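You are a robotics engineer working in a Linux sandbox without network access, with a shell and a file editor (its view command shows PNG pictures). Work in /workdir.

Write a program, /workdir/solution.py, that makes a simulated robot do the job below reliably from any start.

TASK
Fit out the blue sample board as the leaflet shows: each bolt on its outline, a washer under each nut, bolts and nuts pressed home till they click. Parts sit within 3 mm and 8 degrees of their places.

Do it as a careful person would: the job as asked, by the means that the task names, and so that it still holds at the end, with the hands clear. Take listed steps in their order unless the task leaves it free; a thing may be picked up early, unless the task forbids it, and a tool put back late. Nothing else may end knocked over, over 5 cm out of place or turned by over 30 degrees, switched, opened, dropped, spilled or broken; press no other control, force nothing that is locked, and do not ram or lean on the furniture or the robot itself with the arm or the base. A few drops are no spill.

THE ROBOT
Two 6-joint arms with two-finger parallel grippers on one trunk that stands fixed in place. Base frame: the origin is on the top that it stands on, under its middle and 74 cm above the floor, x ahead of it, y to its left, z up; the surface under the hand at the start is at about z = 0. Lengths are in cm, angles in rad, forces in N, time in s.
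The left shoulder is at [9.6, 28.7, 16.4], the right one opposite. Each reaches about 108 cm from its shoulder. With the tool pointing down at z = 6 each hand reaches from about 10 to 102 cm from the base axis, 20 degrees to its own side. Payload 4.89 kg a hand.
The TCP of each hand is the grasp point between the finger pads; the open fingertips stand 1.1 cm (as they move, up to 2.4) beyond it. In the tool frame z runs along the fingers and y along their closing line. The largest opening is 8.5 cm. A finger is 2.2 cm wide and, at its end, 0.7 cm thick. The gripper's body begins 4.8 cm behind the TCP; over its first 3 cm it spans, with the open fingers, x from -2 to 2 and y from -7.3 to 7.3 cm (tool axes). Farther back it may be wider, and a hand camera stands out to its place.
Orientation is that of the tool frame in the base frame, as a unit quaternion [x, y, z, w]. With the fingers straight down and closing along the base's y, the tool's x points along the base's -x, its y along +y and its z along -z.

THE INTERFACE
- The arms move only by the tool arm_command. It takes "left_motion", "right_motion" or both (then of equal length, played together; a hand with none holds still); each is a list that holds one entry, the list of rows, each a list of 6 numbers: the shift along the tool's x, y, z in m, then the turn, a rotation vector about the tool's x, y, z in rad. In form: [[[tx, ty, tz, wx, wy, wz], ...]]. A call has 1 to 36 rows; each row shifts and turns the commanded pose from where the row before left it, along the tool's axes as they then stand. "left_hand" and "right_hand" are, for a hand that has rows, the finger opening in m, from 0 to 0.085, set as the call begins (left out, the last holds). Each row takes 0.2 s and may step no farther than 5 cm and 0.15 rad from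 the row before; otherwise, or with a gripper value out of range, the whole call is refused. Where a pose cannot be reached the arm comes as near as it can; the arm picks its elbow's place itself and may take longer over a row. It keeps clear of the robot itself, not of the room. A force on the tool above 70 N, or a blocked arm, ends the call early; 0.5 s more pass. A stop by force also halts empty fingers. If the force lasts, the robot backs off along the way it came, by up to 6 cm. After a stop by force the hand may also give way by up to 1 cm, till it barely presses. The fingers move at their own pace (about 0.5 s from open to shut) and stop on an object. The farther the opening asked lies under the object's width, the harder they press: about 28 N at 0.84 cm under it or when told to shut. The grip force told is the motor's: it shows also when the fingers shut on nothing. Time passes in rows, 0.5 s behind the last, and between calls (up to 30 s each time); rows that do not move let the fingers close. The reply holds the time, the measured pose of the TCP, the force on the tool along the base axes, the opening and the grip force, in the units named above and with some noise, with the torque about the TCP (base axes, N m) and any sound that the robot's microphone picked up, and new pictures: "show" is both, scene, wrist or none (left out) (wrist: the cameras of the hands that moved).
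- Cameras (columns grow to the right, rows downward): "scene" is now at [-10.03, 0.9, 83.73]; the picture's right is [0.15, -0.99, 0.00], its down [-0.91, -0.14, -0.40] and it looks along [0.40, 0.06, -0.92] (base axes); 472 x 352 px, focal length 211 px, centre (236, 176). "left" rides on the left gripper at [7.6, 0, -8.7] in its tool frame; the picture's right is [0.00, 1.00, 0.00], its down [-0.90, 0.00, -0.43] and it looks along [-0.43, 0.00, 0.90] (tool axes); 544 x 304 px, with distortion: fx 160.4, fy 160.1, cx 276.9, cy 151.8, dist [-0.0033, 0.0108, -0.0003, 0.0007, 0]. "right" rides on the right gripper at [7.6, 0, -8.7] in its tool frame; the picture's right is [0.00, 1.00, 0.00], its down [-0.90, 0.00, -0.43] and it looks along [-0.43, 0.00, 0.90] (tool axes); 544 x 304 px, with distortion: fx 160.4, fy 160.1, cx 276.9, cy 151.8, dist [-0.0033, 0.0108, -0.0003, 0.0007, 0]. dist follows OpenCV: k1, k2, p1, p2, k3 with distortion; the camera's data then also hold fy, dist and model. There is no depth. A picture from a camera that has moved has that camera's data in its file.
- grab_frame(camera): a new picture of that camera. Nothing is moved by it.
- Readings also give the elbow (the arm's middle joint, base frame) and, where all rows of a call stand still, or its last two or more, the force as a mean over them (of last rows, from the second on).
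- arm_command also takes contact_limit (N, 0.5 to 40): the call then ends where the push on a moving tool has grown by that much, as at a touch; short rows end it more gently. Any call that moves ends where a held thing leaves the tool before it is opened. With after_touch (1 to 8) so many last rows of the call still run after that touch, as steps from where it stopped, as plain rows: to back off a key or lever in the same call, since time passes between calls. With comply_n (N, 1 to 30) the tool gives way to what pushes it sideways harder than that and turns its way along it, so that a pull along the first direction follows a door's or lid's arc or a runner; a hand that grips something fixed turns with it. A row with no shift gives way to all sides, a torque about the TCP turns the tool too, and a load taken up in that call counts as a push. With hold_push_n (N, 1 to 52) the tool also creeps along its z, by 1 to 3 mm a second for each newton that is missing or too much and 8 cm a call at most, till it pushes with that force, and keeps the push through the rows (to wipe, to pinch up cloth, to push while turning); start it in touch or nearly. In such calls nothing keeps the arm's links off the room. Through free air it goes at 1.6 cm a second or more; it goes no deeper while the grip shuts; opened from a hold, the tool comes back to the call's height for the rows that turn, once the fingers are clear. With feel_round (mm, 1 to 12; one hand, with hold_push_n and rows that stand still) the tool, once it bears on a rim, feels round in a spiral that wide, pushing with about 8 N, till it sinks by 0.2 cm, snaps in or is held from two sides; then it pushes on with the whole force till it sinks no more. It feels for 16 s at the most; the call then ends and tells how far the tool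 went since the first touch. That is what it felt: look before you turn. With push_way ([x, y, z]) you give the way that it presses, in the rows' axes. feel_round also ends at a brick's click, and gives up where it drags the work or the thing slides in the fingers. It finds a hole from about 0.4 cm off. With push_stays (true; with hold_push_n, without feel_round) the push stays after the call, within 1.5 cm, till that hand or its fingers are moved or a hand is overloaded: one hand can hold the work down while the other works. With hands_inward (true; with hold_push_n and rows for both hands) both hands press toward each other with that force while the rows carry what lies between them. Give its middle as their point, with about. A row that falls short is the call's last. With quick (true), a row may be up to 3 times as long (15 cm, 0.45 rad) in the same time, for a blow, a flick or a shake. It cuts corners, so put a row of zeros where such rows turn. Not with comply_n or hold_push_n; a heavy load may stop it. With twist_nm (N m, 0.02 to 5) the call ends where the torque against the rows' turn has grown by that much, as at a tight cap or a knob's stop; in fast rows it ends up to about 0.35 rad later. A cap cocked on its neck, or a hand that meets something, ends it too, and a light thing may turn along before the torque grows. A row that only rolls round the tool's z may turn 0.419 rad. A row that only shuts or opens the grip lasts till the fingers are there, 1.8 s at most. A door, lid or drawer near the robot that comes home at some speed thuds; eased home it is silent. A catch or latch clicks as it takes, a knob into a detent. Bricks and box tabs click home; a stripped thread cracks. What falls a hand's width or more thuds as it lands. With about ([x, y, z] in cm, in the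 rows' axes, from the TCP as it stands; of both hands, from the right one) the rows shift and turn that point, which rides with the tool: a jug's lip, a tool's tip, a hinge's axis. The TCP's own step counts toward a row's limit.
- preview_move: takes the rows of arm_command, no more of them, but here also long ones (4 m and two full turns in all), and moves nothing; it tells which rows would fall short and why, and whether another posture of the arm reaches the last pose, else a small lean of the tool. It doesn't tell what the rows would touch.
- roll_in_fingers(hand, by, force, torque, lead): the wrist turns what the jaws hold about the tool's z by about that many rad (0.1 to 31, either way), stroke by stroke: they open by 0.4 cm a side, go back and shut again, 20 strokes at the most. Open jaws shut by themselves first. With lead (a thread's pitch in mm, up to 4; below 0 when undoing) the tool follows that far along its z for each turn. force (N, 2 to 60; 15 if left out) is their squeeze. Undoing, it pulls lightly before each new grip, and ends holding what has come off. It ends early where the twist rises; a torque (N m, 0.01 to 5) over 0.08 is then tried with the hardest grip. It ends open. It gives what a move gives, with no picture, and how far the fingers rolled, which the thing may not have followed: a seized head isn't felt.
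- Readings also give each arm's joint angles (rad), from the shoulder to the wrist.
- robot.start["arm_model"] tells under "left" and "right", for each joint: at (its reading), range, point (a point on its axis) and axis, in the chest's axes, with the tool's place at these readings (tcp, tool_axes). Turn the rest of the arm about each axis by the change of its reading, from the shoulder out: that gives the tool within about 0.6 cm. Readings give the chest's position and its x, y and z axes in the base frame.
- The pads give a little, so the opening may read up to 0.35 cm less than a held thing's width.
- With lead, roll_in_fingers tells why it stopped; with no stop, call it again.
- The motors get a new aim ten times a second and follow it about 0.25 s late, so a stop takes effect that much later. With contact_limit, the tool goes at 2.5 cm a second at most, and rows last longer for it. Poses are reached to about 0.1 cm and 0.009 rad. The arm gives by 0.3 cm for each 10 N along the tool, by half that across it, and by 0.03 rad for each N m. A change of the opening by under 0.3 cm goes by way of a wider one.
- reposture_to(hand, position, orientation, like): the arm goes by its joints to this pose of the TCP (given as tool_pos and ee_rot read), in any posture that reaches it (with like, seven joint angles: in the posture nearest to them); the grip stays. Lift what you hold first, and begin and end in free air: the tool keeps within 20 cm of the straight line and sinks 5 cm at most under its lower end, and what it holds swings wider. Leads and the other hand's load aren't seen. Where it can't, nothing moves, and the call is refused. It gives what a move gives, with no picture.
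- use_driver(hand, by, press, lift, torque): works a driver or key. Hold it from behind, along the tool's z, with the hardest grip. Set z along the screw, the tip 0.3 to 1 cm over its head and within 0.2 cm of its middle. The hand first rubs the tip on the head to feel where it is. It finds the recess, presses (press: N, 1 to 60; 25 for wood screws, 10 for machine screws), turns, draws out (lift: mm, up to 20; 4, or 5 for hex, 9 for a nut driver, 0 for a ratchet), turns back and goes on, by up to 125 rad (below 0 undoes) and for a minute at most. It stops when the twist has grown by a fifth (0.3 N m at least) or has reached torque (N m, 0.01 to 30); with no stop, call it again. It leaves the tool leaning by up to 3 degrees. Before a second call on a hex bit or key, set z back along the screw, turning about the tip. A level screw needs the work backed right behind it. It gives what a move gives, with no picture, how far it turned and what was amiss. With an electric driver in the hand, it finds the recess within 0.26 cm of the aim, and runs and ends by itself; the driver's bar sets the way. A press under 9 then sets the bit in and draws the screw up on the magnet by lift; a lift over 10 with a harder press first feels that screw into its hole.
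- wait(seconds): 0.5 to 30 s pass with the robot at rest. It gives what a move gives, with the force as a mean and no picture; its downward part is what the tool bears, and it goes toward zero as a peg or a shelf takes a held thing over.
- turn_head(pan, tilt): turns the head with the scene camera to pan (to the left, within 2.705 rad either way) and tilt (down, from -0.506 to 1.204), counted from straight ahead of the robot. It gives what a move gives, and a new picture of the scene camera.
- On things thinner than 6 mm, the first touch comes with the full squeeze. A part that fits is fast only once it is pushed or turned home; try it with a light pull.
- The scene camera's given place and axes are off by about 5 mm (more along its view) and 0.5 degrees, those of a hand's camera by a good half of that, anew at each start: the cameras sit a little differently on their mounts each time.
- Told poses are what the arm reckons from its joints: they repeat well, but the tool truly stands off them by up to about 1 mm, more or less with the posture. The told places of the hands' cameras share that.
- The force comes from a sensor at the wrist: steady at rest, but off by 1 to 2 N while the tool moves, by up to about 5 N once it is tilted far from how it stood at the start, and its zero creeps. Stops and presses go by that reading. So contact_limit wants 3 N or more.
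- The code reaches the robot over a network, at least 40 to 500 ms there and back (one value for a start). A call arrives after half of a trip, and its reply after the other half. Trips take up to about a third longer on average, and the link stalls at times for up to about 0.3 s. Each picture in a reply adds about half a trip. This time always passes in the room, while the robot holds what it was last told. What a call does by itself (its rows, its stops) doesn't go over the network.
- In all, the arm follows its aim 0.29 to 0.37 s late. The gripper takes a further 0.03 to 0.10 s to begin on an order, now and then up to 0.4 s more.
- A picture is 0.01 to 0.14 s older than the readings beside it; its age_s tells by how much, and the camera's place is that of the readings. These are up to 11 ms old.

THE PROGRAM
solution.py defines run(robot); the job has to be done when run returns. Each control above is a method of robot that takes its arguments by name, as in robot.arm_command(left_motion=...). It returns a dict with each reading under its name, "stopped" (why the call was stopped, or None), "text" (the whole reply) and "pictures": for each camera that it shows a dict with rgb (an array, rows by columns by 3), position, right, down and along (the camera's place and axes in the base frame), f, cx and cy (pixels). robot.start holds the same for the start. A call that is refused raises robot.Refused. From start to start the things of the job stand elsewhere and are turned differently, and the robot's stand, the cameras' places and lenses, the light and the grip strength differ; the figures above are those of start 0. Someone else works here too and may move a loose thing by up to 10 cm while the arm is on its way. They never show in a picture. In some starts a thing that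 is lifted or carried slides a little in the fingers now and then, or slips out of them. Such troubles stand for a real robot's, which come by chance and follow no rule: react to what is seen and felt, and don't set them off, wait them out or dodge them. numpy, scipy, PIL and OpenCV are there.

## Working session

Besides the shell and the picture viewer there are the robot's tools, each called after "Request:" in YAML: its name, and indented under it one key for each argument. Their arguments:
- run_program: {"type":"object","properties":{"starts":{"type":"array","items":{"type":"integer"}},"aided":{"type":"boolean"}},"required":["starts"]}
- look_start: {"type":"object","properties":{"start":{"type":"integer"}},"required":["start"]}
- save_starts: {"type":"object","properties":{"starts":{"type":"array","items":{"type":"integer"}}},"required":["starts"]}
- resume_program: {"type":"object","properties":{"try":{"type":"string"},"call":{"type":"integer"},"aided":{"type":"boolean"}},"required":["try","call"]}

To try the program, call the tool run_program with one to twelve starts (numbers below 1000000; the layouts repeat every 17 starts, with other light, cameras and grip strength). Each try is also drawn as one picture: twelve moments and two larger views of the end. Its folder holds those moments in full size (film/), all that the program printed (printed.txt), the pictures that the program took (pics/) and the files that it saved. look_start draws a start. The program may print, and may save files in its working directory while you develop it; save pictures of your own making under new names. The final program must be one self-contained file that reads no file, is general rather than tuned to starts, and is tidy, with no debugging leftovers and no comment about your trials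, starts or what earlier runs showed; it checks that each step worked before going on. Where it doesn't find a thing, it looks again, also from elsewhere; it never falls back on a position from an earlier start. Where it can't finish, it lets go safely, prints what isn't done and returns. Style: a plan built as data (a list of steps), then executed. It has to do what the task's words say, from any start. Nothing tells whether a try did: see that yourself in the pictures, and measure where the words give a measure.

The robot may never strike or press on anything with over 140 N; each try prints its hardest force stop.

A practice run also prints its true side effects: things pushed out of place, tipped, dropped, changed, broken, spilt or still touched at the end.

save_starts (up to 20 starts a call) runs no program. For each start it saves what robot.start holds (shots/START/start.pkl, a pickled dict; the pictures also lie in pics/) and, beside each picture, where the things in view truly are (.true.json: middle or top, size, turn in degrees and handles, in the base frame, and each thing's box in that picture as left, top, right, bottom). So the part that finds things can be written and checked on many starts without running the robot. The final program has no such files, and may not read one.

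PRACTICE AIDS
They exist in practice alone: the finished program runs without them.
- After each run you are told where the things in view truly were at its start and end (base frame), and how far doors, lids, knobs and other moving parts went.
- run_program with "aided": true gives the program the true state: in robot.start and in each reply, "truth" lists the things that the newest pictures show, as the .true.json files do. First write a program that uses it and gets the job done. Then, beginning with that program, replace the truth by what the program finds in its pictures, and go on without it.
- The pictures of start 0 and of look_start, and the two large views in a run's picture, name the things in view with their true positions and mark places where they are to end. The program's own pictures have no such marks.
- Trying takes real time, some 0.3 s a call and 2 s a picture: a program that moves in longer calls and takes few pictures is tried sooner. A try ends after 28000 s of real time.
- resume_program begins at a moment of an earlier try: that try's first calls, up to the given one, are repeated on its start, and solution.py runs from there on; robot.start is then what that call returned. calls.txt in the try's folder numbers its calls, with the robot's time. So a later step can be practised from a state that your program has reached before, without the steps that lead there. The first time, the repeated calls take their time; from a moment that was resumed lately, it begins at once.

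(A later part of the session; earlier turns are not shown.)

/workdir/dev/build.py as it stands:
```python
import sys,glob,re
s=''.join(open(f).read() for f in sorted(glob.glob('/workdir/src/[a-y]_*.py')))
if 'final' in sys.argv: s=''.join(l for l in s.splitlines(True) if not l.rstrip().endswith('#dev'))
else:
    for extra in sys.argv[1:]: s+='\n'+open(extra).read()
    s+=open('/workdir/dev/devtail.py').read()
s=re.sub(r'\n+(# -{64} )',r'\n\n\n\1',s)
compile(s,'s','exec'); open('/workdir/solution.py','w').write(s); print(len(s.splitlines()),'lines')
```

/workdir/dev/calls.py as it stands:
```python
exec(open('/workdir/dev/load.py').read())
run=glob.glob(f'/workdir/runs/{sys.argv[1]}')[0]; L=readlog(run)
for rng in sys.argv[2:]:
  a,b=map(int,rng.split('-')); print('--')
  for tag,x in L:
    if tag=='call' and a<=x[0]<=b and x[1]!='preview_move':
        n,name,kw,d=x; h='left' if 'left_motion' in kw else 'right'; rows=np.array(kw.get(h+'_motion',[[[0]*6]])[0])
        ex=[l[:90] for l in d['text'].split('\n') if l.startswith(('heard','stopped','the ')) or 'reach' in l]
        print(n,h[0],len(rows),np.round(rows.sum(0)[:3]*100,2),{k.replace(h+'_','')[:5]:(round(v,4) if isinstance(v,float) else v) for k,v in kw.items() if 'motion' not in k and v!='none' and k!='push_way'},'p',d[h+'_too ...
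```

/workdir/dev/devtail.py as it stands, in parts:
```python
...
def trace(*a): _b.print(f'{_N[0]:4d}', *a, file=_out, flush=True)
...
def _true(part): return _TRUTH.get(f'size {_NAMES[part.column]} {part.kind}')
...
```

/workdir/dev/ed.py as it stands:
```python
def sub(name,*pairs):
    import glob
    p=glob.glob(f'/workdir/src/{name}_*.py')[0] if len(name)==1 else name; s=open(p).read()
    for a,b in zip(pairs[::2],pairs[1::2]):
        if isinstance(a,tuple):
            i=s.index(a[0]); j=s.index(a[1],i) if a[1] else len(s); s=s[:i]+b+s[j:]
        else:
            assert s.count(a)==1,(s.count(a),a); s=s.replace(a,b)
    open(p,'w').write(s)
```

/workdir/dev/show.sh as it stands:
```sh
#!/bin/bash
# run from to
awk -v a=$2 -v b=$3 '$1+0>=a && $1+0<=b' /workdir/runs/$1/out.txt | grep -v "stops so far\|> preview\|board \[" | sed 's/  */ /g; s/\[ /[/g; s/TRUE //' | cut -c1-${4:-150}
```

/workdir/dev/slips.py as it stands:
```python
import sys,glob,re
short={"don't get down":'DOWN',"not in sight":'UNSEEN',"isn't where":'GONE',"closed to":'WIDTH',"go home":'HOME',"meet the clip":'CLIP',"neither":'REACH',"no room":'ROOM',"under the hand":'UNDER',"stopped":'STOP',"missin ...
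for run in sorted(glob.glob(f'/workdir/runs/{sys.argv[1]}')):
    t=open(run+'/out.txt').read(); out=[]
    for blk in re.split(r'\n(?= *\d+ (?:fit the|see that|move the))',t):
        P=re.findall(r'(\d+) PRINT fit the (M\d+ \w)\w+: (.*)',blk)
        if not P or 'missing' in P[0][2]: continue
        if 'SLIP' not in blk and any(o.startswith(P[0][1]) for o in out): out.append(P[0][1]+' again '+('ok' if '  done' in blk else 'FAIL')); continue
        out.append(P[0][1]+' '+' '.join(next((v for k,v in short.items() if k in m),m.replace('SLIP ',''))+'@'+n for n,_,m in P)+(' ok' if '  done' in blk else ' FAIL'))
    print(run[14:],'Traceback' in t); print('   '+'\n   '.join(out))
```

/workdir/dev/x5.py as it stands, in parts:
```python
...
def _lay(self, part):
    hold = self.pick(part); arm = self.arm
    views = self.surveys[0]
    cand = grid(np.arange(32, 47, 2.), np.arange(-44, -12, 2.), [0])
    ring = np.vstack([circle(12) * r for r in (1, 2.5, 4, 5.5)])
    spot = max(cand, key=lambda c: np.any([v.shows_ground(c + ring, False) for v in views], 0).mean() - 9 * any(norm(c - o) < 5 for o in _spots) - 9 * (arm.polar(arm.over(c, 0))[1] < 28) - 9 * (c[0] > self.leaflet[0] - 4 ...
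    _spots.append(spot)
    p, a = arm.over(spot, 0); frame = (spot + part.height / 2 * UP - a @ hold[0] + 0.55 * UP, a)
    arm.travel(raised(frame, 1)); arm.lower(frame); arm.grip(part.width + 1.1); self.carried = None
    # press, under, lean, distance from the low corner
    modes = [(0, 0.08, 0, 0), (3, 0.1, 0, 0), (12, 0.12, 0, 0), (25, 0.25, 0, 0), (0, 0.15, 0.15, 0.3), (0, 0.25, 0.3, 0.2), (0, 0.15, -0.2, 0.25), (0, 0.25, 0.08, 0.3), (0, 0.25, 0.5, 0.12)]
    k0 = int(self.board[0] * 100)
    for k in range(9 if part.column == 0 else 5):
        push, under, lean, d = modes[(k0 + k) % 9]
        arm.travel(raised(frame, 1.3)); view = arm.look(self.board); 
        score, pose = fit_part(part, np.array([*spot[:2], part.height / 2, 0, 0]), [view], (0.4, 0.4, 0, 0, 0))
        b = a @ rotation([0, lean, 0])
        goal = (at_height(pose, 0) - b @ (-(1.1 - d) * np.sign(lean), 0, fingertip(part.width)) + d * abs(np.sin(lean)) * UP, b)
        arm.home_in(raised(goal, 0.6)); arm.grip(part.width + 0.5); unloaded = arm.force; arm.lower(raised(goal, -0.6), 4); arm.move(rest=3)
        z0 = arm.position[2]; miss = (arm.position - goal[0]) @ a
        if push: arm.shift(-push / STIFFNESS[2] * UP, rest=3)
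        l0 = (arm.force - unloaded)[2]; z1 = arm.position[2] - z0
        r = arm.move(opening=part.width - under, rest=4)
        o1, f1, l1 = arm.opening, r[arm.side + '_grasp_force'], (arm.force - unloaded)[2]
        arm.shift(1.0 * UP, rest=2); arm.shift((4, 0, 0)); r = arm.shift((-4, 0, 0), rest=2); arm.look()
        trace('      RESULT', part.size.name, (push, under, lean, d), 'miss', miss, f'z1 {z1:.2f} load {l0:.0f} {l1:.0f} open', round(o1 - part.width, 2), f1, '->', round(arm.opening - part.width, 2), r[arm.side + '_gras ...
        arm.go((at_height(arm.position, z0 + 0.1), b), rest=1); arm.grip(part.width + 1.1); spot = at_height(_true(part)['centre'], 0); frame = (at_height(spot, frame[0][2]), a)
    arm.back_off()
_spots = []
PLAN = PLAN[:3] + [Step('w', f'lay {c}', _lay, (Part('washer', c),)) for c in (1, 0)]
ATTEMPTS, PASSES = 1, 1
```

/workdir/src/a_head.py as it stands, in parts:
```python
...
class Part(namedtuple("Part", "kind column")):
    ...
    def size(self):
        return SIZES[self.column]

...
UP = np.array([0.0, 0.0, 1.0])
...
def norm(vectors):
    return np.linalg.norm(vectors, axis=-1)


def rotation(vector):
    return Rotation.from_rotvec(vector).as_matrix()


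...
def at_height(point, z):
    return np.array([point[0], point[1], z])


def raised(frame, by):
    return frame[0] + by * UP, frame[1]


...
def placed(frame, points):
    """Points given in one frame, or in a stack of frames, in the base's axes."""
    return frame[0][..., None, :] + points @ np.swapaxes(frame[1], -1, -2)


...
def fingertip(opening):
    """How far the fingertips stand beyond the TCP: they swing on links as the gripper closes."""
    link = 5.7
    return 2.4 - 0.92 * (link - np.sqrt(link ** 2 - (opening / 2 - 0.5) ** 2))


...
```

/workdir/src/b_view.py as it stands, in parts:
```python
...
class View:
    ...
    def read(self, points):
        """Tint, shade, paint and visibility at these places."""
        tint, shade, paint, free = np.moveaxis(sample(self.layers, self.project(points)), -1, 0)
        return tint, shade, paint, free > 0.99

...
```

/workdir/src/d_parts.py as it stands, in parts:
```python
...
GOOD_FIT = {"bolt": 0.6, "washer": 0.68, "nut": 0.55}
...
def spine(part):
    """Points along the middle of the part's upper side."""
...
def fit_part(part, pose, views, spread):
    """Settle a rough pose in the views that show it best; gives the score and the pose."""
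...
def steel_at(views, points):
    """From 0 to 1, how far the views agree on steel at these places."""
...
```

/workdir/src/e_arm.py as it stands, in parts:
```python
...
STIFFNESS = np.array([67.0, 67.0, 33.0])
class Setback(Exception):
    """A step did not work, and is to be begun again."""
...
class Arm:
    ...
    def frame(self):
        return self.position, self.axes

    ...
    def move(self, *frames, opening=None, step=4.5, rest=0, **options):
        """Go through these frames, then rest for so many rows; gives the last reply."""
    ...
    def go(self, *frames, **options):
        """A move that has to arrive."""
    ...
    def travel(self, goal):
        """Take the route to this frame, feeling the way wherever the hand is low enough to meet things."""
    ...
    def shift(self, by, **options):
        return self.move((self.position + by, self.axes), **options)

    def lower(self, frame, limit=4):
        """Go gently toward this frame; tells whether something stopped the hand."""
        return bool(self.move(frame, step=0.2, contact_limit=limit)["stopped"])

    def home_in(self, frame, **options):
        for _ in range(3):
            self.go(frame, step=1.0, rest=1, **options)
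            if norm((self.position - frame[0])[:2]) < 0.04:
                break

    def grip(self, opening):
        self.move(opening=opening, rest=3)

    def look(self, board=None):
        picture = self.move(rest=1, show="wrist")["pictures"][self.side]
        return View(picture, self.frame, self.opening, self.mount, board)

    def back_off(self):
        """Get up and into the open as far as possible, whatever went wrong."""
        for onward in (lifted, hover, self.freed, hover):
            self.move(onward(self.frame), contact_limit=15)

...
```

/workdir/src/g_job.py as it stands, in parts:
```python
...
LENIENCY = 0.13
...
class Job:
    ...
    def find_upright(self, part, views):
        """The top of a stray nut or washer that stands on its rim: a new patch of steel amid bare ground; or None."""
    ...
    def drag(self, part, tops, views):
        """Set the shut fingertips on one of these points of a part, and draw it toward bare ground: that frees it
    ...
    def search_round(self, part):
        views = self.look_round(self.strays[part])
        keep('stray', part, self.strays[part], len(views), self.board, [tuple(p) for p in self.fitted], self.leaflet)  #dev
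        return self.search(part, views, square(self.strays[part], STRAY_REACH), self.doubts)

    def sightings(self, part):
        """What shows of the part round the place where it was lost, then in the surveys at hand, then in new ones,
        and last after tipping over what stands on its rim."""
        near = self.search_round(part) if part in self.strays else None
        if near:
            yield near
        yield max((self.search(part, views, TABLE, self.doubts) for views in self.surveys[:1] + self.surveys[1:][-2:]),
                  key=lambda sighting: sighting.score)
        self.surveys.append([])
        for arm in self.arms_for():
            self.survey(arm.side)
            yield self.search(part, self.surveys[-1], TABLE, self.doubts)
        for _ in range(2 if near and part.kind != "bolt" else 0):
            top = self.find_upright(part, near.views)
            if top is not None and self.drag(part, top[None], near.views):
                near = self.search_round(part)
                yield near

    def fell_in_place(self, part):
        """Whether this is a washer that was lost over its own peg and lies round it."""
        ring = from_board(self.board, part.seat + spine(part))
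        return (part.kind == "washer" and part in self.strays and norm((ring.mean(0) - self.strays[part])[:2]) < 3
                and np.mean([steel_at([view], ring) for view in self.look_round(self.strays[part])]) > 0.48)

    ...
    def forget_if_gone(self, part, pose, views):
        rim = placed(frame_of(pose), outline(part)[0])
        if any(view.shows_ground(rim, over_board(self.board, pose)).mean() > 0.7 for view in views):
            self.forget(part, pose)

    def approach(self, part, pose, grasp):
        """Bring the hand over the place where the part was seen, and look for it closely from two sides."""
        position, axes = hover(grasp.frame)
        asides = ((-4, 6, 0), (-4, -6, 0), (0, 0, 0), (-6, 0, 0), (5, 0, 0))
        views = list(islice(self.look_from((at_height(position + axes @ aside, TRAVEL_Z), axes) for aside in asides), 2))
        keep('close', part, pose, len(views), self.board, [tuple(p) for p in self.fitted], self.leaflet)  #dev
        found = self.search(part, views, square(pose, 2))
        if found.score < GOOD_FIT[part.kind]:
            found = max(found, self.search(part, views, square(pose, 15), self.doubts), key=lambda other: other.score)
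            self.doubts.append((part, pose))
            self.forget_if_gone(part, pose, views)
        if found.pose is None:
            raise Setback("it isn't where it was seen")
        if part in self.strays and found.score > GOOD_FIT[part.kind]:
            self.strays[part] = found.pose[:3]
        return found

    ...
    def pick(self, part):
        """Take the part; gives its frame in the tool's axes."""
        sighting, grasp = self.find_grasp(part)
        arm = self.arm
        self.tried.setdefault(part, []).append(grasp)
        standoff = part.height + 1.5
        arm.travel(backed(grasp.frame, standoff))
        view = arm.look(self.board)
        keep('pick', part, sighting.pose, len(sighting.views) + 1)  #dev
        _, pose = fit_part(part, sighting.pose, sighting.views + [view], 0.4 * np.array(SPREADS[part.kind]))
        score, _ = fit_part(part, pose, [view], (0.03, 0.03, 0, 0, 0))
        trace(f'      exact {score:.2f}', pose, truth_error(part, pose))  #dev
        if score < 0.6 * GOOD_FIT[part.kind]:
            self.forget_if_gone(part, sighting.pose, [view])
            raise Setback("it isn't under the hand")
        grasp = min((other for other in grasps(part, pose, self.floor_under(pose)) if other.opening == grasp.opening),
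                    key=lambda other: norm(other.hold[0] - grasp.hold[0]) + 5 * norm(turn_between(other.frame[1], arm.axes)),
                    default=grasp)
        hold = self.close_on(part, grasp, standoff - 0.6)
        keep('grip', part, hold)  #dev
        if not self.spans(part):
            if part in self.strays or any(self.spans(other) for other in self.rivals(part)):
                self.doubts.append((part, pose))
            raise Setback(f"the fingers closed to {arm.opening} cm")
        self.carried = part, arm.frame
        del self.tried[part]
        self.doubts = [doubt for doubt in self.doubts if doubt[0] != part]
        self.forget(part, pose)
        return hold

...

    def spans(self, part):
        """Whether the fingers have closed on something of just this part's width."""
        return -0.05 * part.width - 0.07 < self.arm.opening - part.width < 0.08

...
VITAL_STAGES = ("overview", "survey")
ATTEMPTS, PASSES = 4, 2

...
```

```bash
cd /workdir; python3 dev/slips.py '018*' | cut -c1-200 | head -50; grep -h -A1 " drag M\|pinched" runs/018*/out.txt | grep "drag\|pinched" | sed 's/  */ /g; s/\[ /[/g; s/.name.*centre//' | cut -c1-150 | head -60
```

```text
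018_start20 False
   M24 b edge@102 ok
   M16 b edge@223 ok
   M10 b edge@322 ok
   M12 w edge@471 ok
   M10 w edge@557 it stayed behind@596 it stayed behind@705 GONE@798 GONE@892 FAIL
   M12 n edge@934 ok
018_start22 False
   M24 b edge@94 ok
   M16 b edge@253 ok
   M10 b edge@379 ok
   M12 w edge@584 it stayed behind@621 ok
   M10 w edge@707 it stayed behind@744 it stayed behind@783 it stayed behind@855 it stayed behind@892 FAIL
   M12 n edge@934 ok
018_start25 False
   M24 b edge@94 ok
   M16 b edge@200 ok
   M10 b edge@346 ok
   M12 w edge@488 ok
   M10 w edge@575 ok
   M12 n edge@665 STOP@727 ok
   M10 n edge@818 ok
018_start30 False
   M24 b edge@103 ok
   M16 b edge@268 ok
   M10 b STOP@352 ok
   M12 w edge@465 ok
   M10 w edge@557 it stayed behind@668 GONE@761 it stayed behind@882 GONE@975 FAIL
   M12 n edge@1016 ok
 128 drag M24 bolt [-0.82 38.33 4.95 -2.32 0. 0. ] [-1. 0. -0.] [0.02 -0.05 0.19] [-0.1 0.5 2.3]
 129 dragged [-3.52 -0.04 0.13] [-0.8 -1.7 1.7]
 348 drag M10 bolt [0.87 41.35 3.62 1.74 -0.2 0. ] [-0.87 0.5 -0. ] [-0.01 -0.01 0.04] [-0.2 -0.3 3.1]
 349 dragged [-3.02 1.74 -0.1 ] [0.3 0.7 -1. ]
 374 drag M10 bolt [-0.91 43.08 3.54 -2.76 0. 0. ] [-0.87 0.5 -0. ] [0.01 0.05 0.09] [-0.3 0.3 3.2]
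 375 dragged [-2.98 1.77 0.11] [1.3 -0.7 2.6]
 509 pinched 0.9166637 2.3 {': [20.2, -7.5, 3.0], 'size': [2.4, 2.4, 0.2], 'yaw': 104.0, 'tilt': 0, 'foot_top_z': [2.9, 3.1]}
 596 pinched 0.019422362 1.92 {': [20.5, 14.4, 0.1], 'size': [2.0, 2.0, 0.2], 'yaw': -107.0, 'tilt': 0, 'foot_top_z': [0.0, 0.2]}
 645 drag M10 washer [1.09 56.61 4.18 1.01 0. 0. ] [-0.5 0.87 -0. ] [-0.09 -0.06 -0.63] [-0.3 0.1 0. ]
 646 dragged [-1.83 2.98 -0.62] [-0.5 -0.4 -0.9]
 665 drag M10 washer [1.09 56.8 4.18 1. 0. 0. ] [-0.5 0.87 -0. ] [-0.03 -0.02 -0.69] [0.1 0. 0.3]
 666 dragged [-1.84 3.05 -0.68] [0.2 -0.5 -0.2]
 705 pinched 0.019519653 1.95 {': [20.6, 14.3, 0.1], 'size': [2.0, 2.0, 0.2], 'yaw': -107.0, 'tilt': 0, 'foot_top_z': [0.0, 0.2]}
 754 drag M10 washer [1.08 56.7 4.18 1.01 0. 0. ] [-0.5 0.87 -0. ] [0.01 0.01 -0.6 ] [0. -0.3 0.1]
 755 dragged [-1.7 3.09 -0.62] [0.4 -1.2 0. ]
 774 drag M10 washer [1.09 56.69 4.18 1.01 0. 0. ] [-0.5 0.87 -0. ] [0.04 -0.03 -0.66] [-0.1 -0.5 0.1]
 775 dragged [-1.69 3. -0.69] [0.8 -0.5 -0.5]
 847 drag M10 washer [-0.64 28.21 4.18 2.74 0. 0. ] [-0.5 0.87 -0. ] [-0.01 -0.01 -0.67] [-0.3 -0.2 -0.1]
 848 dragged [-1.72 3.04 -0.69] [0.2 -0.5 -0.1]
 867 drag M10 washer [-0.64 28.2 4.18 2.74 0. 0. ] [-0.5 0.87 -0. ] [-0.01 0.08 -0.65] [-0.5 -0.2 -0.1]
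 868 dragged [-1.85 3.07 -0.67] [0. 0.2 -0.2]
 960 drag M12 nut [1.05 55.5 3.38 2.09 0. 0. ] [-1. 0. -0.] [0.02 0.08 0.03] [0.2 0.1 3. ]
 961 dragged [-3.45 0.06 0.02] [2.2 0.2 3.1]
1078 drag M10 washer [-0.62 28.43 4.18 0.09 0. 0. ] [-0.87 0.5 -0. ] [0.03 -0.01 -0.62] [0.1 -0.5 -0.2]
1079 dragged [-2.97 1.82 -0.66] [0.3 -0.9 -0.2]
1098 drag M10 washer [-0.62 28.76 4.18 0.1 0. 0. ] [-0.87 0.5 -0. ] [-0.04 -0.03 -0.67] [0.3 -0.8 0.1]
1099 dragged [-3.04 1.65 -0.67] [0.5 -0.5 -0.4]
1172 drag M10 washer [1.08 57.12 4.18 1.54 0. 0. ] [-0.87 0.5 -0. ] [0. 0.04 -0.65] [-0.7 -0.3 -0.5]
1173 dragged [-3.05 1.75 -0.54] [-0.1 -0.8 -0.9]
1192 drag M10 washer [1.08 57.26 4.18 1.02 0. 0. ] [-0.5 0.87 -0. ] [-0.02 0. -0.68] [0.1 0.1 -0.1]
1193 dragged [-1.79 3.04 -0.7 ] [0.6 -1.1 -0.7]
1234 pinched 0.049898375 1.92 {': [21.6, 14.6, 0.1], 'size': [2.0, 2.0, 0.2], 'yaw': -110.0, 'tilt': 0, 'foot_top_z': [0.0, 0.2]}
1283 drag M10 washer [1.07 57.36 4.18 1.54 0. 0. ] [-0.87 0.5 -0. ] [-0.04 0.01 -0.63] [-0.6 0. -0.2]
1284 dragged [-3.06 1.76 -0.71] [0.2 0.5 -0.5]
 120 drag M24 bolt [0.86 60.96 5.01 0.72 0. 0. ] [0. 1. -0.] [0.01 -0.07 0.12] [-0.4 -0.5 2.3]
 121 dragged [0.01 3.49 0.02] [0. -0.4 -0.5]
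 146 drag M24 bolt [-0.45 39.59 4.96 2.02 0. 0. ] [0. 1. -0.] [0.05 -0.08 0.16] [-1. 0.8 2.8]
 147 dragged [0.07 3.43 0.18] [-0.5 -2.2 3.6]
 279 drag M16 bolt [0.83 33.14 4.07 -2.4 0. 0. ] [-0. -1. -0.] [-0. 0.03 0.13] [-0.5 0. 2.9]
 280 dragged [0.03 -3.52 0.22] [1.5 -0.1 4. ]
 405 drag M10 bolt [0.95 58.77 3.71 0.1 -0.2 0. ] [0.5 0.87 -0. ] [0.05 0.05 -0.01] [-0.1 -0.3 2.8]
 406 dragged [1.75 3.04 -0.17] [-0.3 -0.4 -0.3]
 431 drag M10 bolt [-0.51 34.91 3.62 2.08 -0.2 0. ] [0. 1. -0.] [0.03 -0.01 0.03] [-0.3 0.8 3.3]
 432 dragged [0.01 3.41 -0.15] [0. -0.2 0.1]
 457 drag M10 bolt [0.95 58.68 3.55 0.62 0. 0. ] [0. 1. -0.] [-0.05 0.07 0.03] [-0.7 -0.5 2.7]
 458 dragged [-0.04 3.51 0.03] [0. -1.9 3.4]
 621 pinched 0.12508716 2.33 {': [17.6, 16.4, 0.1], 'size': [2.4, 2.4, 0.2], 'yaw': 12.0, 'tilt': 0, 'foot_top_z': [0.0, 0.3]}
 660 pinched 0.96295524 2.33 {': [17.5, 16.4, 3.1], 'size': [2.4, 2.4, 0.2], 'yaw': 12.0, 'tilt': 0, 'foot_top_z': [3.0, 3.2]}
 744 pinched 0.0028003482 1.95 {': [14.6, -10.0, 0.1], 'size': [2.0, 2.0, 0.2], 'yaw': 9.0, 'tilt': 0, 'foot_top_z': [0.0, 0.2]}
 783 pinched 0.017056966 1.89 {': [14.6, -10.0, 0.1], 'size': [2.0, 2.0, 0.2], 'yaw': 10.0, 'tilt': 0, 'foot_top_z': [0.0, 0.2]}
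 816 drag M10 washer [0.88 30.56 2.58 2.79 0. 0. ] [-0.87 -0.5 -0. ] [-0.04 0.02 -0. ] [-0.7 -0.6 3.4]
 817 dragged [-3.08 -1.75 -0.01] [1.4 0.7 3.3]
 855 pinched 0.013107968 1.92 {': [12.4, -11.2, 0.1], 'size': [2.0, 2.0, 0.2], 'yaw': 8.0, 'tilt': 0, 'foot_top_z': [0.0, 0.2]}
 892 pinched 0.059395354 1.92 {': [12.3, -11.1, 0.1], 'size': [2.0, 2.0, 0.2], 'yaw': 15.0, 'tilt': 0, 'foot_top_z': [0.0, 0.2]}
 960 drag M12 nut [-0.89 55.85 3.38 -1.2 0. 0. ] [-0.5 -0.87 -0. ] [-0.01 -0.09 0.03] [-0.1 0.2 2.3]
 961 dragged [-1.76 -3.1 0.02] [0.7 1.7 3.7]
1091 drag M10 washer [0.91 28.75 2.58 2.23 0. 0. ] [-1. 0. -0.] [-0.04 0.05 -0.03] [-0.6 -0.5 3.3]
1092 dragged [-3.59 0.06 -0. ] [0.5 0.2 3.8]
1128 pinched 0.005177664 1.95 {': [10.5, -11.7, 1.0], 'size': [2.0, 2.0, 0.2], 'yaw': 30.0, 'tilt': 90, 'foot_top_z': [-0.3, 2.2]}
1202 drag M10 washer [-1.23 52.27 4.18 1.23 0. 0. ] [1. 0. -0.] [-0.01 -0. 0.11] [0.2 0.8 2.6]
```

```bash
cd /workdir && grep " board \[" runs/018_start30/out.txt | awk '{k=int($3*0+substr($3,2)+0.5)} k!=p{print; p=k}' | head -6; dev/show.sh 018_start30 335 392 170 | head -24; grep -h "candidate" runs/018_start20/out.txt | awk '$1>560 && $1<900' | sed 's/  */ /g; s/TRUE //' | cut -c1-110 | head -24; dev/show.sh 018_start25 715 730 200 | head
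```

```text
   5    leaflet [51.7   3.31  0.  ] board [32.    3.5   2.07  4.71]
 195       board [25.57  1.55  2.07  4.73] 316 1.0 0.86
 337 candidate 0.88 0.88 rival 0.64 [35.71 39.98 2.27 -0.02 0.02] err [0.01 -0.02 -0.03] yaw 0 tilt 9
 340 grasp left 3.35 [0.4 26.66 3.77 -0.41 0.02 0. ] 2.1 [0. 0. 1.5] 0 -17.35
 343 exact 0.75 [35.71 39.97 2.19 -0.02 -0.01] err [0.01 -0.03 -0.11] yaw -0 tilt 9
 347 grip 0.97 miss [0.06 0.04 0.01] F [-0.1 0. 0.1] False
 352 PRINT fit the M10 bolt: the left arm was stopped
 360 LOST M10 bolt [35.78 40.05 4.19] 0.92
 375 candidate 0.88 0.88 rival 0.60 [35.74 40.06 2.27 -0.03 0.01] err [-0.06 -0.04 -0.03] yaw -1 tilt 11
 378 grasp left 2.82 [0.4 26.67 3.77 2.71 -0.01 -0. ] 1.5 [0. 0. 1.5] 0 -17.72
 384 candidate 0.86 0.86 rival 0.63 [35.78 40.04 2.33 -0.02 0.03] err [-0.02 -0.06 0.03] yaw -0 tilt 11
 387 grasp left 3.34 [0.4 26.74 3.83 2.73 -0.03 -0. ] 2.1 [0. 0. 1.5] 0 -17.41
 390 exact 0.86 [35.78 40.04 2.34 -0.02 0.03] err [-0.02 -0.06 0.04] yaw -0 tilt 11
 572 candidate 0.68 0.68 rival 0.66 [20.56 14.44 0.1 0. 0. ] err [0.06 0.04 0. ] yaw 0 tilt 0
 581 candidate 0.65 0.65 rival 0.69 [20.56 14.42 0.1 0. 0. ] err [0.06 0.02 0. ] yaw 0 tilt 0
 581 candidate 0.65 0.65 rival 0.69 [20.56 14.42 0.1 0. 0. ] err [0.06 0.02 0. ] yaw 0 tilt 0
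 611 candidate 0.66 0.46 rival 0.65 [20.55 14.36 0.1 0. 0. ] err [ 0.05 -0.04 0. ] yaw -0 tilt 0
 611 candidate 0.68 0.48 rival 0.66 [20.55 14.44 0.1 0. 0. ] err [0.05 0.04 0. ] yaw -0 tilt 0
 611 candidate 0.56 0.56 rival 0.75 [ 28.54 -20.62 0.14 0. 0. ] err [ 8.04 -35.02 0.04] yaw -0 tilt 0
 611 candidate 0.66 0.46 rival 0.65 [20.55 14.36 0.1 0. 0. ] err [ 0.05 -0.04 0. ] yaw -0 tilt 0
 611 candidate 0.58 0.58 rival 0.77 [ 28.52 -20.67 0.16 0. 0. ] err [ 8.02 -35.07 0.06] yaw -0 tilt 0
 624 candidate 0.67 0.47 rival 0.82 [20.53 14.37 0.11 0. 0. ] err [ 0.03 -0.03 0.01] yaw -0 tilt 0
 624 candidate 0.63 0.43 rival 0.82 [20.54 14.37 0.11 4.37 0.03] err [0.02 0.04 0.01] yaw -0 tilt 0
 640 candidate 0.65 0.45 rival 0.75 [20.53 14.35 0.1 0. 0. ] err [ 0.03 -0.05 -0. ] yaw -0 tilt 0
 640 candidate 0.62 0.62 rival 0.87 [ 28.03 -21.05 3.1 1.33 0.2 ] err [-32.61 -15.8 3. ] yaw 0 tilt 0
 640 candidate 0.60 0.40 rival 0.75 [20.52 14.36 0.1 0.16 0.19] err [ 0.01 -0.04 0. ] yaw 0 tilt 0
 660 candidate 0.74 0.54 rival 0.67 [20.54 14.36 0.1 0. 0. ] err [ 0.04 -0.04 0. ] yaw -0 tilt 0
 680 candidate 0.74 0.54 rival 0.69 [20.5 14.36 0.1 0. 0. ] err [ 0. -0.04 -0. ] yaw -0 tilt 0
 692 candidate 0.67 0.67 rival 0.72 [20.52 14.36 0.1 0. 0. ] err [ 0.02 -0.04 0. ] yaw -0 tilt 0
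 692 candidate 0.67 0.47 rival 0.72 [20.52 14.36 0.1 0. 0. ] err [ 0.02 -0.04 0. ] yaw -0 tilt 0
 720 candidate 0.67 0.27 rival 0.65 [20.54 14.3 0.1 0. 0. ] err [-0.06 0. 0. ] yaw -0 tilt 0
 720 candidate 0.74 0.34 rival 0.69 [20.51 14.36 0.1 0. 0. ] err [-0.09 0.06 0. ] yaw -0 tilt 0
 720 candidate 0.61 0.61 rival 0.64 [17.65 1.08 5.17 1.17 0.29] err [-13.32 -2.48 5.07] yaw -0 tilt 0
 720 candidate 0.67 0.27 rival 0.65 [20.54 14.3 0.1 0. 0. ] err [-0.06 0. -0. ] yaw -0 tilt 0
 720 candidate 0.57 0.57 rival 0.77 [ 28.49 -20.54 0.23 0. 0. ] err [ 7.89 -34.84 0.13] yaw -0 tilt 0
 733 candidate 0.68 0.28 rival 0.81 [20.56 14.33 0.1 0. 0. ] err [-0.04 0.03 0. ] yaw -0 tilt 0
 733 candidate 0.63 0.23 rival 0.81 [20.55 14.33 0.11 0.1 0.16] err [-0.05 0.03 0.01] yaw -0 tilt 0
 715 candidate 0.77 0.77 rival 0.74 [25.33 -17.46 0.5 -0.01 0. ] err [0.03 0.04 0. ] yaw 1 tilt 0
 718 grasp right -0.48 [0.46 28.25 2.58 1.63 0. 0. ] 3.0 [0. 0. 2.08] 0 -1.12
 721 exact 0.89 [25.34 -17.48 0.5 -0.01 0. ] err [0.04 0.02 0. ] yaw 1 tilt 0
 725 grip 1.88 miss [0.03 0. -0.03] F [-0.1 -0.5 0.7] False
 727 > arm_com ['stopped in row 2 (right hand): the held thing left the tool; the commanded pose is now the measured one']
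 727 PRINT fit the M12 nut: the right arm was stopped
 728 LOST M12 nut [25.31 -17.51 6.94] 0.84
```

```bash
cd /workdir && python3 - <<'E'
exec(open('/workdir/dev/ed.py').read())
sub('/workdir/dev/x5.py',("    # press, under","    arm.back_off()\n_spots"),'''    modes = [(0, 0.02, 0, 0), (0, 0.05, 0, 0), (0, 0.0, 0, 0), (1.5, 0.05, 0, 0), (0, 0.05, 0.0, 0.6), (0, 0.05, 0.04, 0), (0, 0.05, -0.04, 0), (0, 0.3, 0.15, 0), (0, 0.035, 0, 0)]
    for k in range(18):
        push, under, roll, d = modes[k % 9]
        arm.travel(raised(frame, 1.3)); view = arm.look(self.board); 
        score, pose = fit_part(part, np.array([*spot[:2], part.height / 2, 0, 0]), [view], (0.4, 0.4, 0, 0, 0))
        b = a @ rotation([roll, 0, 0])
        goal = (at_height(pose, 0) - b @ (d, 0, fingertip(part.width)), b)
        arm.home_in(raised(goal, 0.6), opening=part.width + 0.4); unloaded = arm.force; arm.lower(raised(goal, -0.6), 4); arm.move(rest=3)
        z0 = arm.position[2]; miss = (arm.position - goal[0]) @ a; o0 = arm.opening - part.width
        if push: arm.shift(-push / STIFFNESS[2] * UP, rest=3)
        l0 = (arm.force - unloaded)[2]; tilt = arm.axes[2, 1]
        r = arm.move(opening=part.width - under, rest=4)
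        o1, f1, l1 = arm.opening, r[arm.side + '_grasp_force'], (arm.force - unloaded)[2]; z1 = arm.position[2] - z0
        r = arm.shift(1.0 * UP, step=0.2, rest=2); arm.look()
        trace('      RESULT', part.size.name, (push, under, roll, d), f'y {miss[1]:.2f} roll {tilt:.3f} dz {z1:.2f} load {l0:.0f} {l1:.0f} open {o0:.2f}', round(o1 - part.width, 2), f1, '->', round(arm.opening - part.width, 2), r[arm.side + '_grasp_force'], 'z', _true(part)['centre'][2], _true(part)['tilt'])
        arm.go((at_height(arm.position, z0 + 0.1), b), rest=1); arm.grip(part.width + 1.1); spot = at_height(_true(part)['centre'], 0); frame = (at_height(spot, frame[0][2]), a)
''','for c in (1, 0)]','for c in (0,)]')
E
python3 dev/build.py dev/x5.py
```

```text
1648 lines
```

Request:
run_program:
  starts: [12,0]
  aided: true

```text
start 12: the program ran to its end; ended at 633 s after 301 calls; force stops 0; side effects: none; picture: runs/019_start12/film.png
truly, at the start (base frame, cm): blue sample board middle [20.1, 7.7, 2.7], turned -90.0 degrees; size ten washer middle [39.0, -23.3, 2.7], turned -89.0 degrees; size twelve washer middle [38.8, -13.7, 2.7], turned -89.0 degrees; size sixteen washer middle [39.1, -28.1, 2.8], turned -89.0 degrees; size twenty washer middle [38.7, -8.9, 2.8], turned -89.0 degrees; size twenty-four washer middle [38.9, -18.5, 2.8], turned -89.0 degrees; size ten bolt middle [33.6, 48.6, 2.3], turned -81.0 degrees; size twelve bolt middle [42.1, 44.6, 0.8], turned -73.0 degrees; size sixteen nut middle [55.1, -29.0, 0.7], turned 26.0 degrees; size twenty nut middle [42.6, -43.4, 0.8], turned -146.0 degrees; size twenty bolt middle [35.9, 33.8, 3.1], turned -81.0 degrees; size twenty-four nut middle [22.6, -18.4, 1.0], turned -142.0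 degrees; size twenty-four bolt middle [21.9, 40.7, 1.7], turned -16.0 degrees; leaflet middle [54.7, -1.4, 13.3], turned -94.0 degrees; washer board middle [38.9, -18.5, 1.6], turned -89.0 degrees; bolt rest middle [34.4, 43.4, 2.2], turned -81.0 degrees
truly, at the end (base frame, cm): blue sample board middle [20.1, 7.7, 2.7], turned -90.0 degrees; size ten washer middle [38.0, -39.9, 0.1], turned -169.0 degrees; size twelve washer middle [38.8, -13.7, 2.7], turned -89.0 degrees; size sixteen washer middle [39.1, -28.1, 2.8], turned -89.0 degrees; size twenty washer middle [38.7, -8.9, 2.8], turned -89.0 degrees; size twenty-four washer middle [38.9, -18.5, 2.8], turned -89.0 degrees; size ten bolt middle [33.6, 48.6, 2.3], turned -81.0 degrees; size twelve bolt middle [42.1, 44.6, 0.8], turned -73.0 degrees; size sixteen nut middle [55.1, -29.0, 0.7], turned 26.0 degrees; size sixteen bolt middle [20.2, 51.4, 1.0], turned 82.0 degrees; size twenty nut middle [42.6, -43.4, 0.8], turned -146.0 degrees; size twenty bolt middle [35.9, 33.8, 3.1], turned -81.0 degrees; size twenty-four nut middle [22.6, -18.4, 1.0], turned -142.0 degrees; size twenty-four bolt middle [21.9, 40.7, 1.7], turned -16.0 degrees; washer board middle [38.9, -18.5, 1.6], turned -89.0 degrees; tube carton lid middle [30.2, -77.8, 2.7], turned -90.0 degrees

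start 0: the program ran to its end; ended at 515 s after 293 calls; force stops 0; side effects: none; picture: runs/019_start0/film.png
truly, at the start (base frame, cm): blue sample board middle [28.5, 8.0, 2.7], turned -90.0 degrees; size ten washer middle [35.0, -28.6, 2.7], turned -90.0 degrees; size twelve washer middle [35.0, -19.0, 2.7], turned -90.0 degrees; size sixteen washer middle [35.0, -33.4, 2.8], turned -90.0 degrees; size twenty washer middle [35.0, -14.2, 2.8], turned -90.0 degrees; size twenty-four washer middle [35.0, -23.8, 2.8], turned -90.0 degrees; size sixteen nut middle [42.8, 0.2, 0.7], turned 87.0 degrees; size twenty nut middle [13.0, -2.7, 0.8], turned 167.0 degrees; size twenty-four nut middle [46.9, -35.0, 1.0], turned -149.0 degrees; size twenty-four bolt middle [43.2, 23.7, 1.7], turned 1.0 degrees; leaflet middle [56.7, 8.7, 13.3], turned -90.0 degrees; washer board middle [35.0, -23.8, 1.6], turned -90.0 degrees; pivot washer middle [38.5, 62.4, 2.8], turned -90.0 degrees; bolt rest middle [30.3, 39.3, 2.2], turned -91.0 degrees; pivot washer middle [38.5, 67.8, 2.8], turned -90.0 degrees; washer board middle [38.5, 70.5, 1.6], turned -90.0 degrees
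truly, at the end (base frame, cm): blue sample board middle [28.5, 8.0, 2.7], turned -90.0 degrees; size ten washer middle [38.2, -43.7, 0.1], turned 152.0 degrees; size twelve washer middle [35.0, -19.0, 2.7], turned -90.0 degrees; size sixteen washer middle [35.0, -33.4, 2.8], turned -90.0 degrees; size twenty washer middle [35.0, -14.2, 2.8], turned -90.0 degrees; size twenty-four washer middle [35.0, -23.8, 2.8], turned -90.0 degrees; size ten bolt middle [30.4, 44.6, 2.3], turned -91.0 degrees; size twelve bolt middle [19.8, 36.0, 0.8], turned -66.0 degrees; size sixteen nut middle [42.8, 0.2, 0.7], turned 87.0 degrees; size sixteen bolt middle [27.0, 55.5, 1.0], turned -48.0 degrees; size twenty nut middle [13.0, -2.7, 0.8], turned 167.0 degrees; size twenty bolt middle [16.5, 29.8, 1.3], turned 100.0 degrees; size twenty-four nut middle [46.9, -35.0, 1.0], turned -149.0 degrees; size twenty-four bolt middle [43.2, 23.7, 1.7], turned 1.0 degrees; washer board middle [35.0, -23.8, 1.6], turned -90.0 degrees; tube carton lid middle [30.2, -77.8, 2.7], turned -90.0 degrees
```

```bash
cd /workdir && grep -h "RESULT" runs/019*/out.txt | sed 's/  */ /g; s/\[ /[/g; s/ washer//' | cut -d' ' -f5- | sort | cut -c1-130 | head -60; grep "PRINT" runs/019*/out.txt | grep -v "Not done" | cut -c10-120
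```

```text
(0, 0.0, 0, 0) y -0.06 roll -0.001 dz 0.04 load 1 1 open 0.40 -0.01 0.2 -> -0.01 0.1 z 0.1 0
(0, 0.0, 0, 0) y 0.01 roll 0.004 dz 0.04 load 0 2 open 0.36 -0.04 0.1 -> -0.04 0.2 z 0.1 0
(0, 0.0, 0, 0) y 0.02 roll -0.003 dz 0.02 load 0 1 open 0.40 -0.01 0.0 -> -0.01 0.0 z 0.1 0
(0, 0.0, 0, 0) y 0.02 roll 0.000 dz 0.01 load 0 1 open 0.44 0.04 0.0 -> 0.04 0.1 z 0.1 0
(0, 0.02, 0, 0) y -0.00 roll 0.000 dz 0.07 load 0 2 open 0.44 -0.08 0.1 -> -0.08 0.2 z 0.1 0
(0, 0.02, 0, 0) y -0.01 roll 0.004 dz 0.04 load 0 1 open 0.36 -0.04 0.1 -> -0.04 0.0 z 0.1 0
(0, 0.02, 0, 0) y 0.00 roll -0.005 dz 0.02 load 0 0 open 0.35 -0.01 0.1 -> -0.01 0.3 z 1.0 0
(0, 0.02, 0, 0) y 0.03 roll -0.000 dz 0.02 load -0 0 open 0.40 -0.01 0.1 -> -0.01 0.2 z 0.1 0
(0, 0.035, 0, 0) y -0.00 roll 0.003 dz 0.08 load 0 3 open 0.44 -0.08 0.1 -> -0.08 0.1 z 0.1 0
(0, 0.035, 0, 0) y 0.01 roll -0.000 dz 0.02 load 1 1 open 0.44 0.0 0.8 -> -0.08 0.0 z 0.1 0
(0, 0.035, 0, 0) y 0.01 roll 0.001 dz 0.02 load 0 1 open 0.40 -0.01 0.0 -> -0.01 0.1 z 0.1 0
(0, 0.035, 0, 0) y 0.02 roll -0.004 dz 0.02 load 1 1 open 0.35 -0.01 0.1 -> -0.03 0.1 z 0.1 0
(0, 0.05, -0.04, 0) y -0.03 roll 0.044 dz 0.01 load 1 0 open 0.35 -0.03 0.0 -> -0.03 0.0 z 0.1 0
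(0, 0.05, -0.04, 0) y 0.00 roll 0.037 dz 0.01 load 0 0 open 0.40 -0.01 0.1 -> -0.01 0.1 z 0.1 0
(0, 0.05, -0.04, 0) y 0.04 roll 0.035 dz 0.03 load -0 0 open 0.44 -0.04 0.1 -> -0.08 0.1 z 0.1 0
(0, 0.05, -0.04, 0) y 0.05 roll 0.039 dz 0.02 load 0 1 open 0.44 -0.04 0.5 -> -0.04 0.1 z 0.1 0
(0, 0.05, 0, 0) y -0.01 roll 0.001 dz 0.10 load 0 3 open 0.40 -0.08 0.9 -> -0.13 0.0 z 0.1 0
(0, 0.05, 0, 0) y 0.03 roll 0.000 dz 0.10 load -0 2 open 0.44 -0.08 0.1 -> -0.08 0.0 z 0.1 0
(0, 0.05, 0, 0) y 0.03 roll 0.003 dz 0.02 load 0 0 open 0.40 -0.01 0.4 -> -0.01 0.1 z 0.1 0
(0, 0.05, 0, 0) y 0.06 roll 0.004 dz 0.03 load 1 1 open 0.36 0.0 0.9 -> -0.04 0.1 z 0.1 0
(0, 0.05, 0.0, 0.6) y -0.01 roll -0.003 dz 0.02 load 0 1 open 0.40 -0.01 0.3 -> -0.01 0.1 z 0.1 0
(0, 0.05, 0.0, 0.6) y -0.02 roll 0.000 dz 0.00 load 1 2 open 0.40 -0.01 0.0 -> -0.01 0.2 z 0.1 0
(0, 0.05, 0.0, 0.6) y -0.04 roll 0.000 dz 0.04 load 0 2 open 0.44 -0.08 0.2 -> -0.08 0.0 z 0.1 0
(0, 0.05, 0.0, 0.6) y 0.02 roll 0.006 dz 0.05 load 1 2 open 0.44 -0.04 0.3 -> -0.04 0.0 z 0.1 0
(0, 0.05, 0.04, 0) y -0.00 roll -0.040 dz 0.01 load 0 0 open 0.35 -0.01 0.1 -> -0.03 0.0 z 0.1 0
(0, 0.05, 0.04, 0) y -0.01 roll -0.037 dz 0.03 load 0 1 open 0.44 -0.08 0.1 -> -0.08 0.0 z 0.1 0
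(0, 0.05, 0.04, 0) y -0.02 roll -0.036 dz 0.03 load 0 1 open 0.44 -0.04 0.0 -> -0.04 0.1 z 0.1 0
(0, 0.05, 0.04, 0) y 0.05 roll -0.042 dz 0.01 load 0 0 open 0.40 -0.01 0.0 -> -0.01 0.1 z 0.1 0
(0, 0.3, 0.15, 0) y -0.02 roll -0.152 dz 0.04 load 0 1 open 0.35 -0.32 0.1 -> -0.32 0.1 z 0.1 0
(0, 0.3, 0.15, 0) y 0.00 roll -0.149 dz 0.00 load 1 0 open 0.40 -0.32 0.1 -> -0.32 0.1 z 0.1 0
(0, 0.3, 0.15, 0) y 0.00 roll -0.150 dz 0.04 load 1 1 open 0.44 -0.24 0.7 -> -0.28 0.1 z 0.1 0
(0, 0.3, 0.15, 0) y 0.03 roll -0.150 dz 0.00 load 0 -0 open 0.44 -0.28 0.0 -> -0.28 0.0 z 0.1 0
(1.5, 0.05, 0, 0) y 0.00 roll -0.003 dz 0.01 load -0 3 open 0.40 -0.01 0.4 -> -0.01 0.0 z 0.1 0
(1.5, 0.05, 0, 0) y 0.01 roll 0.008 dz 0.01 load 0 3 open 0.35 -0.01 0.8 -> -0.01 0.2 z 1.0 0
(1.5, 0.05, 0, 0) y 0.04 roll -0.003 dz 0.01 load 3 4 open 0.36 0.0 0.9 -> -0.04 0.0 z 0.1 0
(1.5, 0.05, 0, 0) y 0.04 roll 0.000 dz 0.05 load -0 4 open 0.44 -0.08 0.0 -> -0.08 0.1 z 0.1 0
start0/out.txt: 293 PRINT The board is fitted out.
start12/out.txt: 301 PRINT The board is fitted out.
```

```bash
cd /workdir && python3 dev/calls.py 018_start30 347-354 | cut -c1-210; dev/show.sh 018_start30 180 200 170 | head -12; cat > /tmp/e.py <<'E'
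exec(open('/workdir/dev/ed.py').read())
sub('g',('        arm = self.arm\n        arm.grip(part.width + 0.45)','    def spans('),
'''        arm, floor = self.arm, raised(self.arm.frame, -0.3)
        for squeeze in (0.08, 0.12, 0.04) * 2:
            arm.grip(part.width + 0.5)
            arm.lower(floor)
            arm.grip(part.width - squeeze)
            arm.shift(2.5 * UP, step=0.5)
            trace('      pinched', arm.opening)  #dev
            if steel_at([arm.look()], placed(arm.frame, placed(hold, spine(part)))).mean() > 0.5:
                return
        raise Setback("it stayed behind")

''',
'''            self.doubts.append((part, pose))
            self.forget_if_gone(part, pose, views)
''','''        if found.pose is None or norm((found.pose - pose)[:2]) > 2.5:
            self.doubts.append((part, pose))
            self.forget_if_gone(part, pose, views)
''',
'''        if score < 0.6 * GOOD_FIT[part.kind]:
''','''        if score < GOOD_FIT[part.kind]:
            self.doubts.append((part, pose))
        if score < 0.6 * GOOD_FIT[part.kind]:
''',
('        for _ in range(2 if near and','    def fell_in_place'),
'''        for _ in range(2 if near and part.kind != "bolt" else 0):
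            top = self.find_upright(part, near.views) if near.score < GOOD_FIT[part.kind] - LENIENCY else None
            if top is not None and self.drag(part, top[None], near.views):
                near = self.search_round(part)
                yield near

''',
'ATTEMPTS, PASSES = 4, 2','ATTEMPTS, PASSES = 5, 2')
E
python3 /tmp/e.py; python3 dev/build.py
```

```text
--
347 l 5 [0. 0. 0.] {'hand': 0.0} p [35.74, 40.02, 3.7] F [-0.1, 0.0, 0.1] T [0.02, -0.01, 0.02] o 0.97 21.0 
350 l 2 [-0.05 -0.02 -7.8 ] {'conta': 12} p [35.67, 39.97, 11.49] F [-0.1, 0.3, -0.8] T [-0.05, -0.02, 0.0] o 0.92 20.5 
351 l 8 [  7.48 -19.05   0.  ] {} p [28.22, 20.89, 11.52] F [0.2, 0.2, -0.7] T [0.0, 0.06, 0.01] o 0.92 20.5 
352 l 3 [ 0.04 -0.05  8.03] {'conta': 8} p [28.21, 20.87, 4.3] F [0.5, -1.0, 0.9] T [-0.04, -0.01, 0.01] o 0.92 20.6 ['stopped in row 3 (left hand): touch; the c']
353 l 3 [0. 0. 0.] {} p [28.2, 20.88, 4.3] F [0.4, -0.8, 0.4] T [-0.04, 0.01, 0.02] o 0.92 20.8 
354 l 1 [-0.01 -0.02 -3.7 ] {'conta': 15} p [28.11, 20.84, 8.03] F [0.1, 0.0, -1.1] T [0.01, 0.02, -0.02] o 0.92 21.1 
 182 grasp right 8.3 [0.67 51.98 3.42 0.98 -0.13 -0.4 ] 3.5 [-1.23 0. 1.96] 0 0.05
 185 exact 0.52 [37.43 2.3 1.69 1.7 0.04] err [0.01 0.07 0.19] yaw 2 tilt 30
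 191 grip 2.37 miss [0.07 -0.05 0.11] F [0.1 0.7 6.9] False
 199 over seat [0.05 -0.26 3.03] yaw 0.0 tilt 4 F [0.5 -0.3 -3.5]
1621 lines
```

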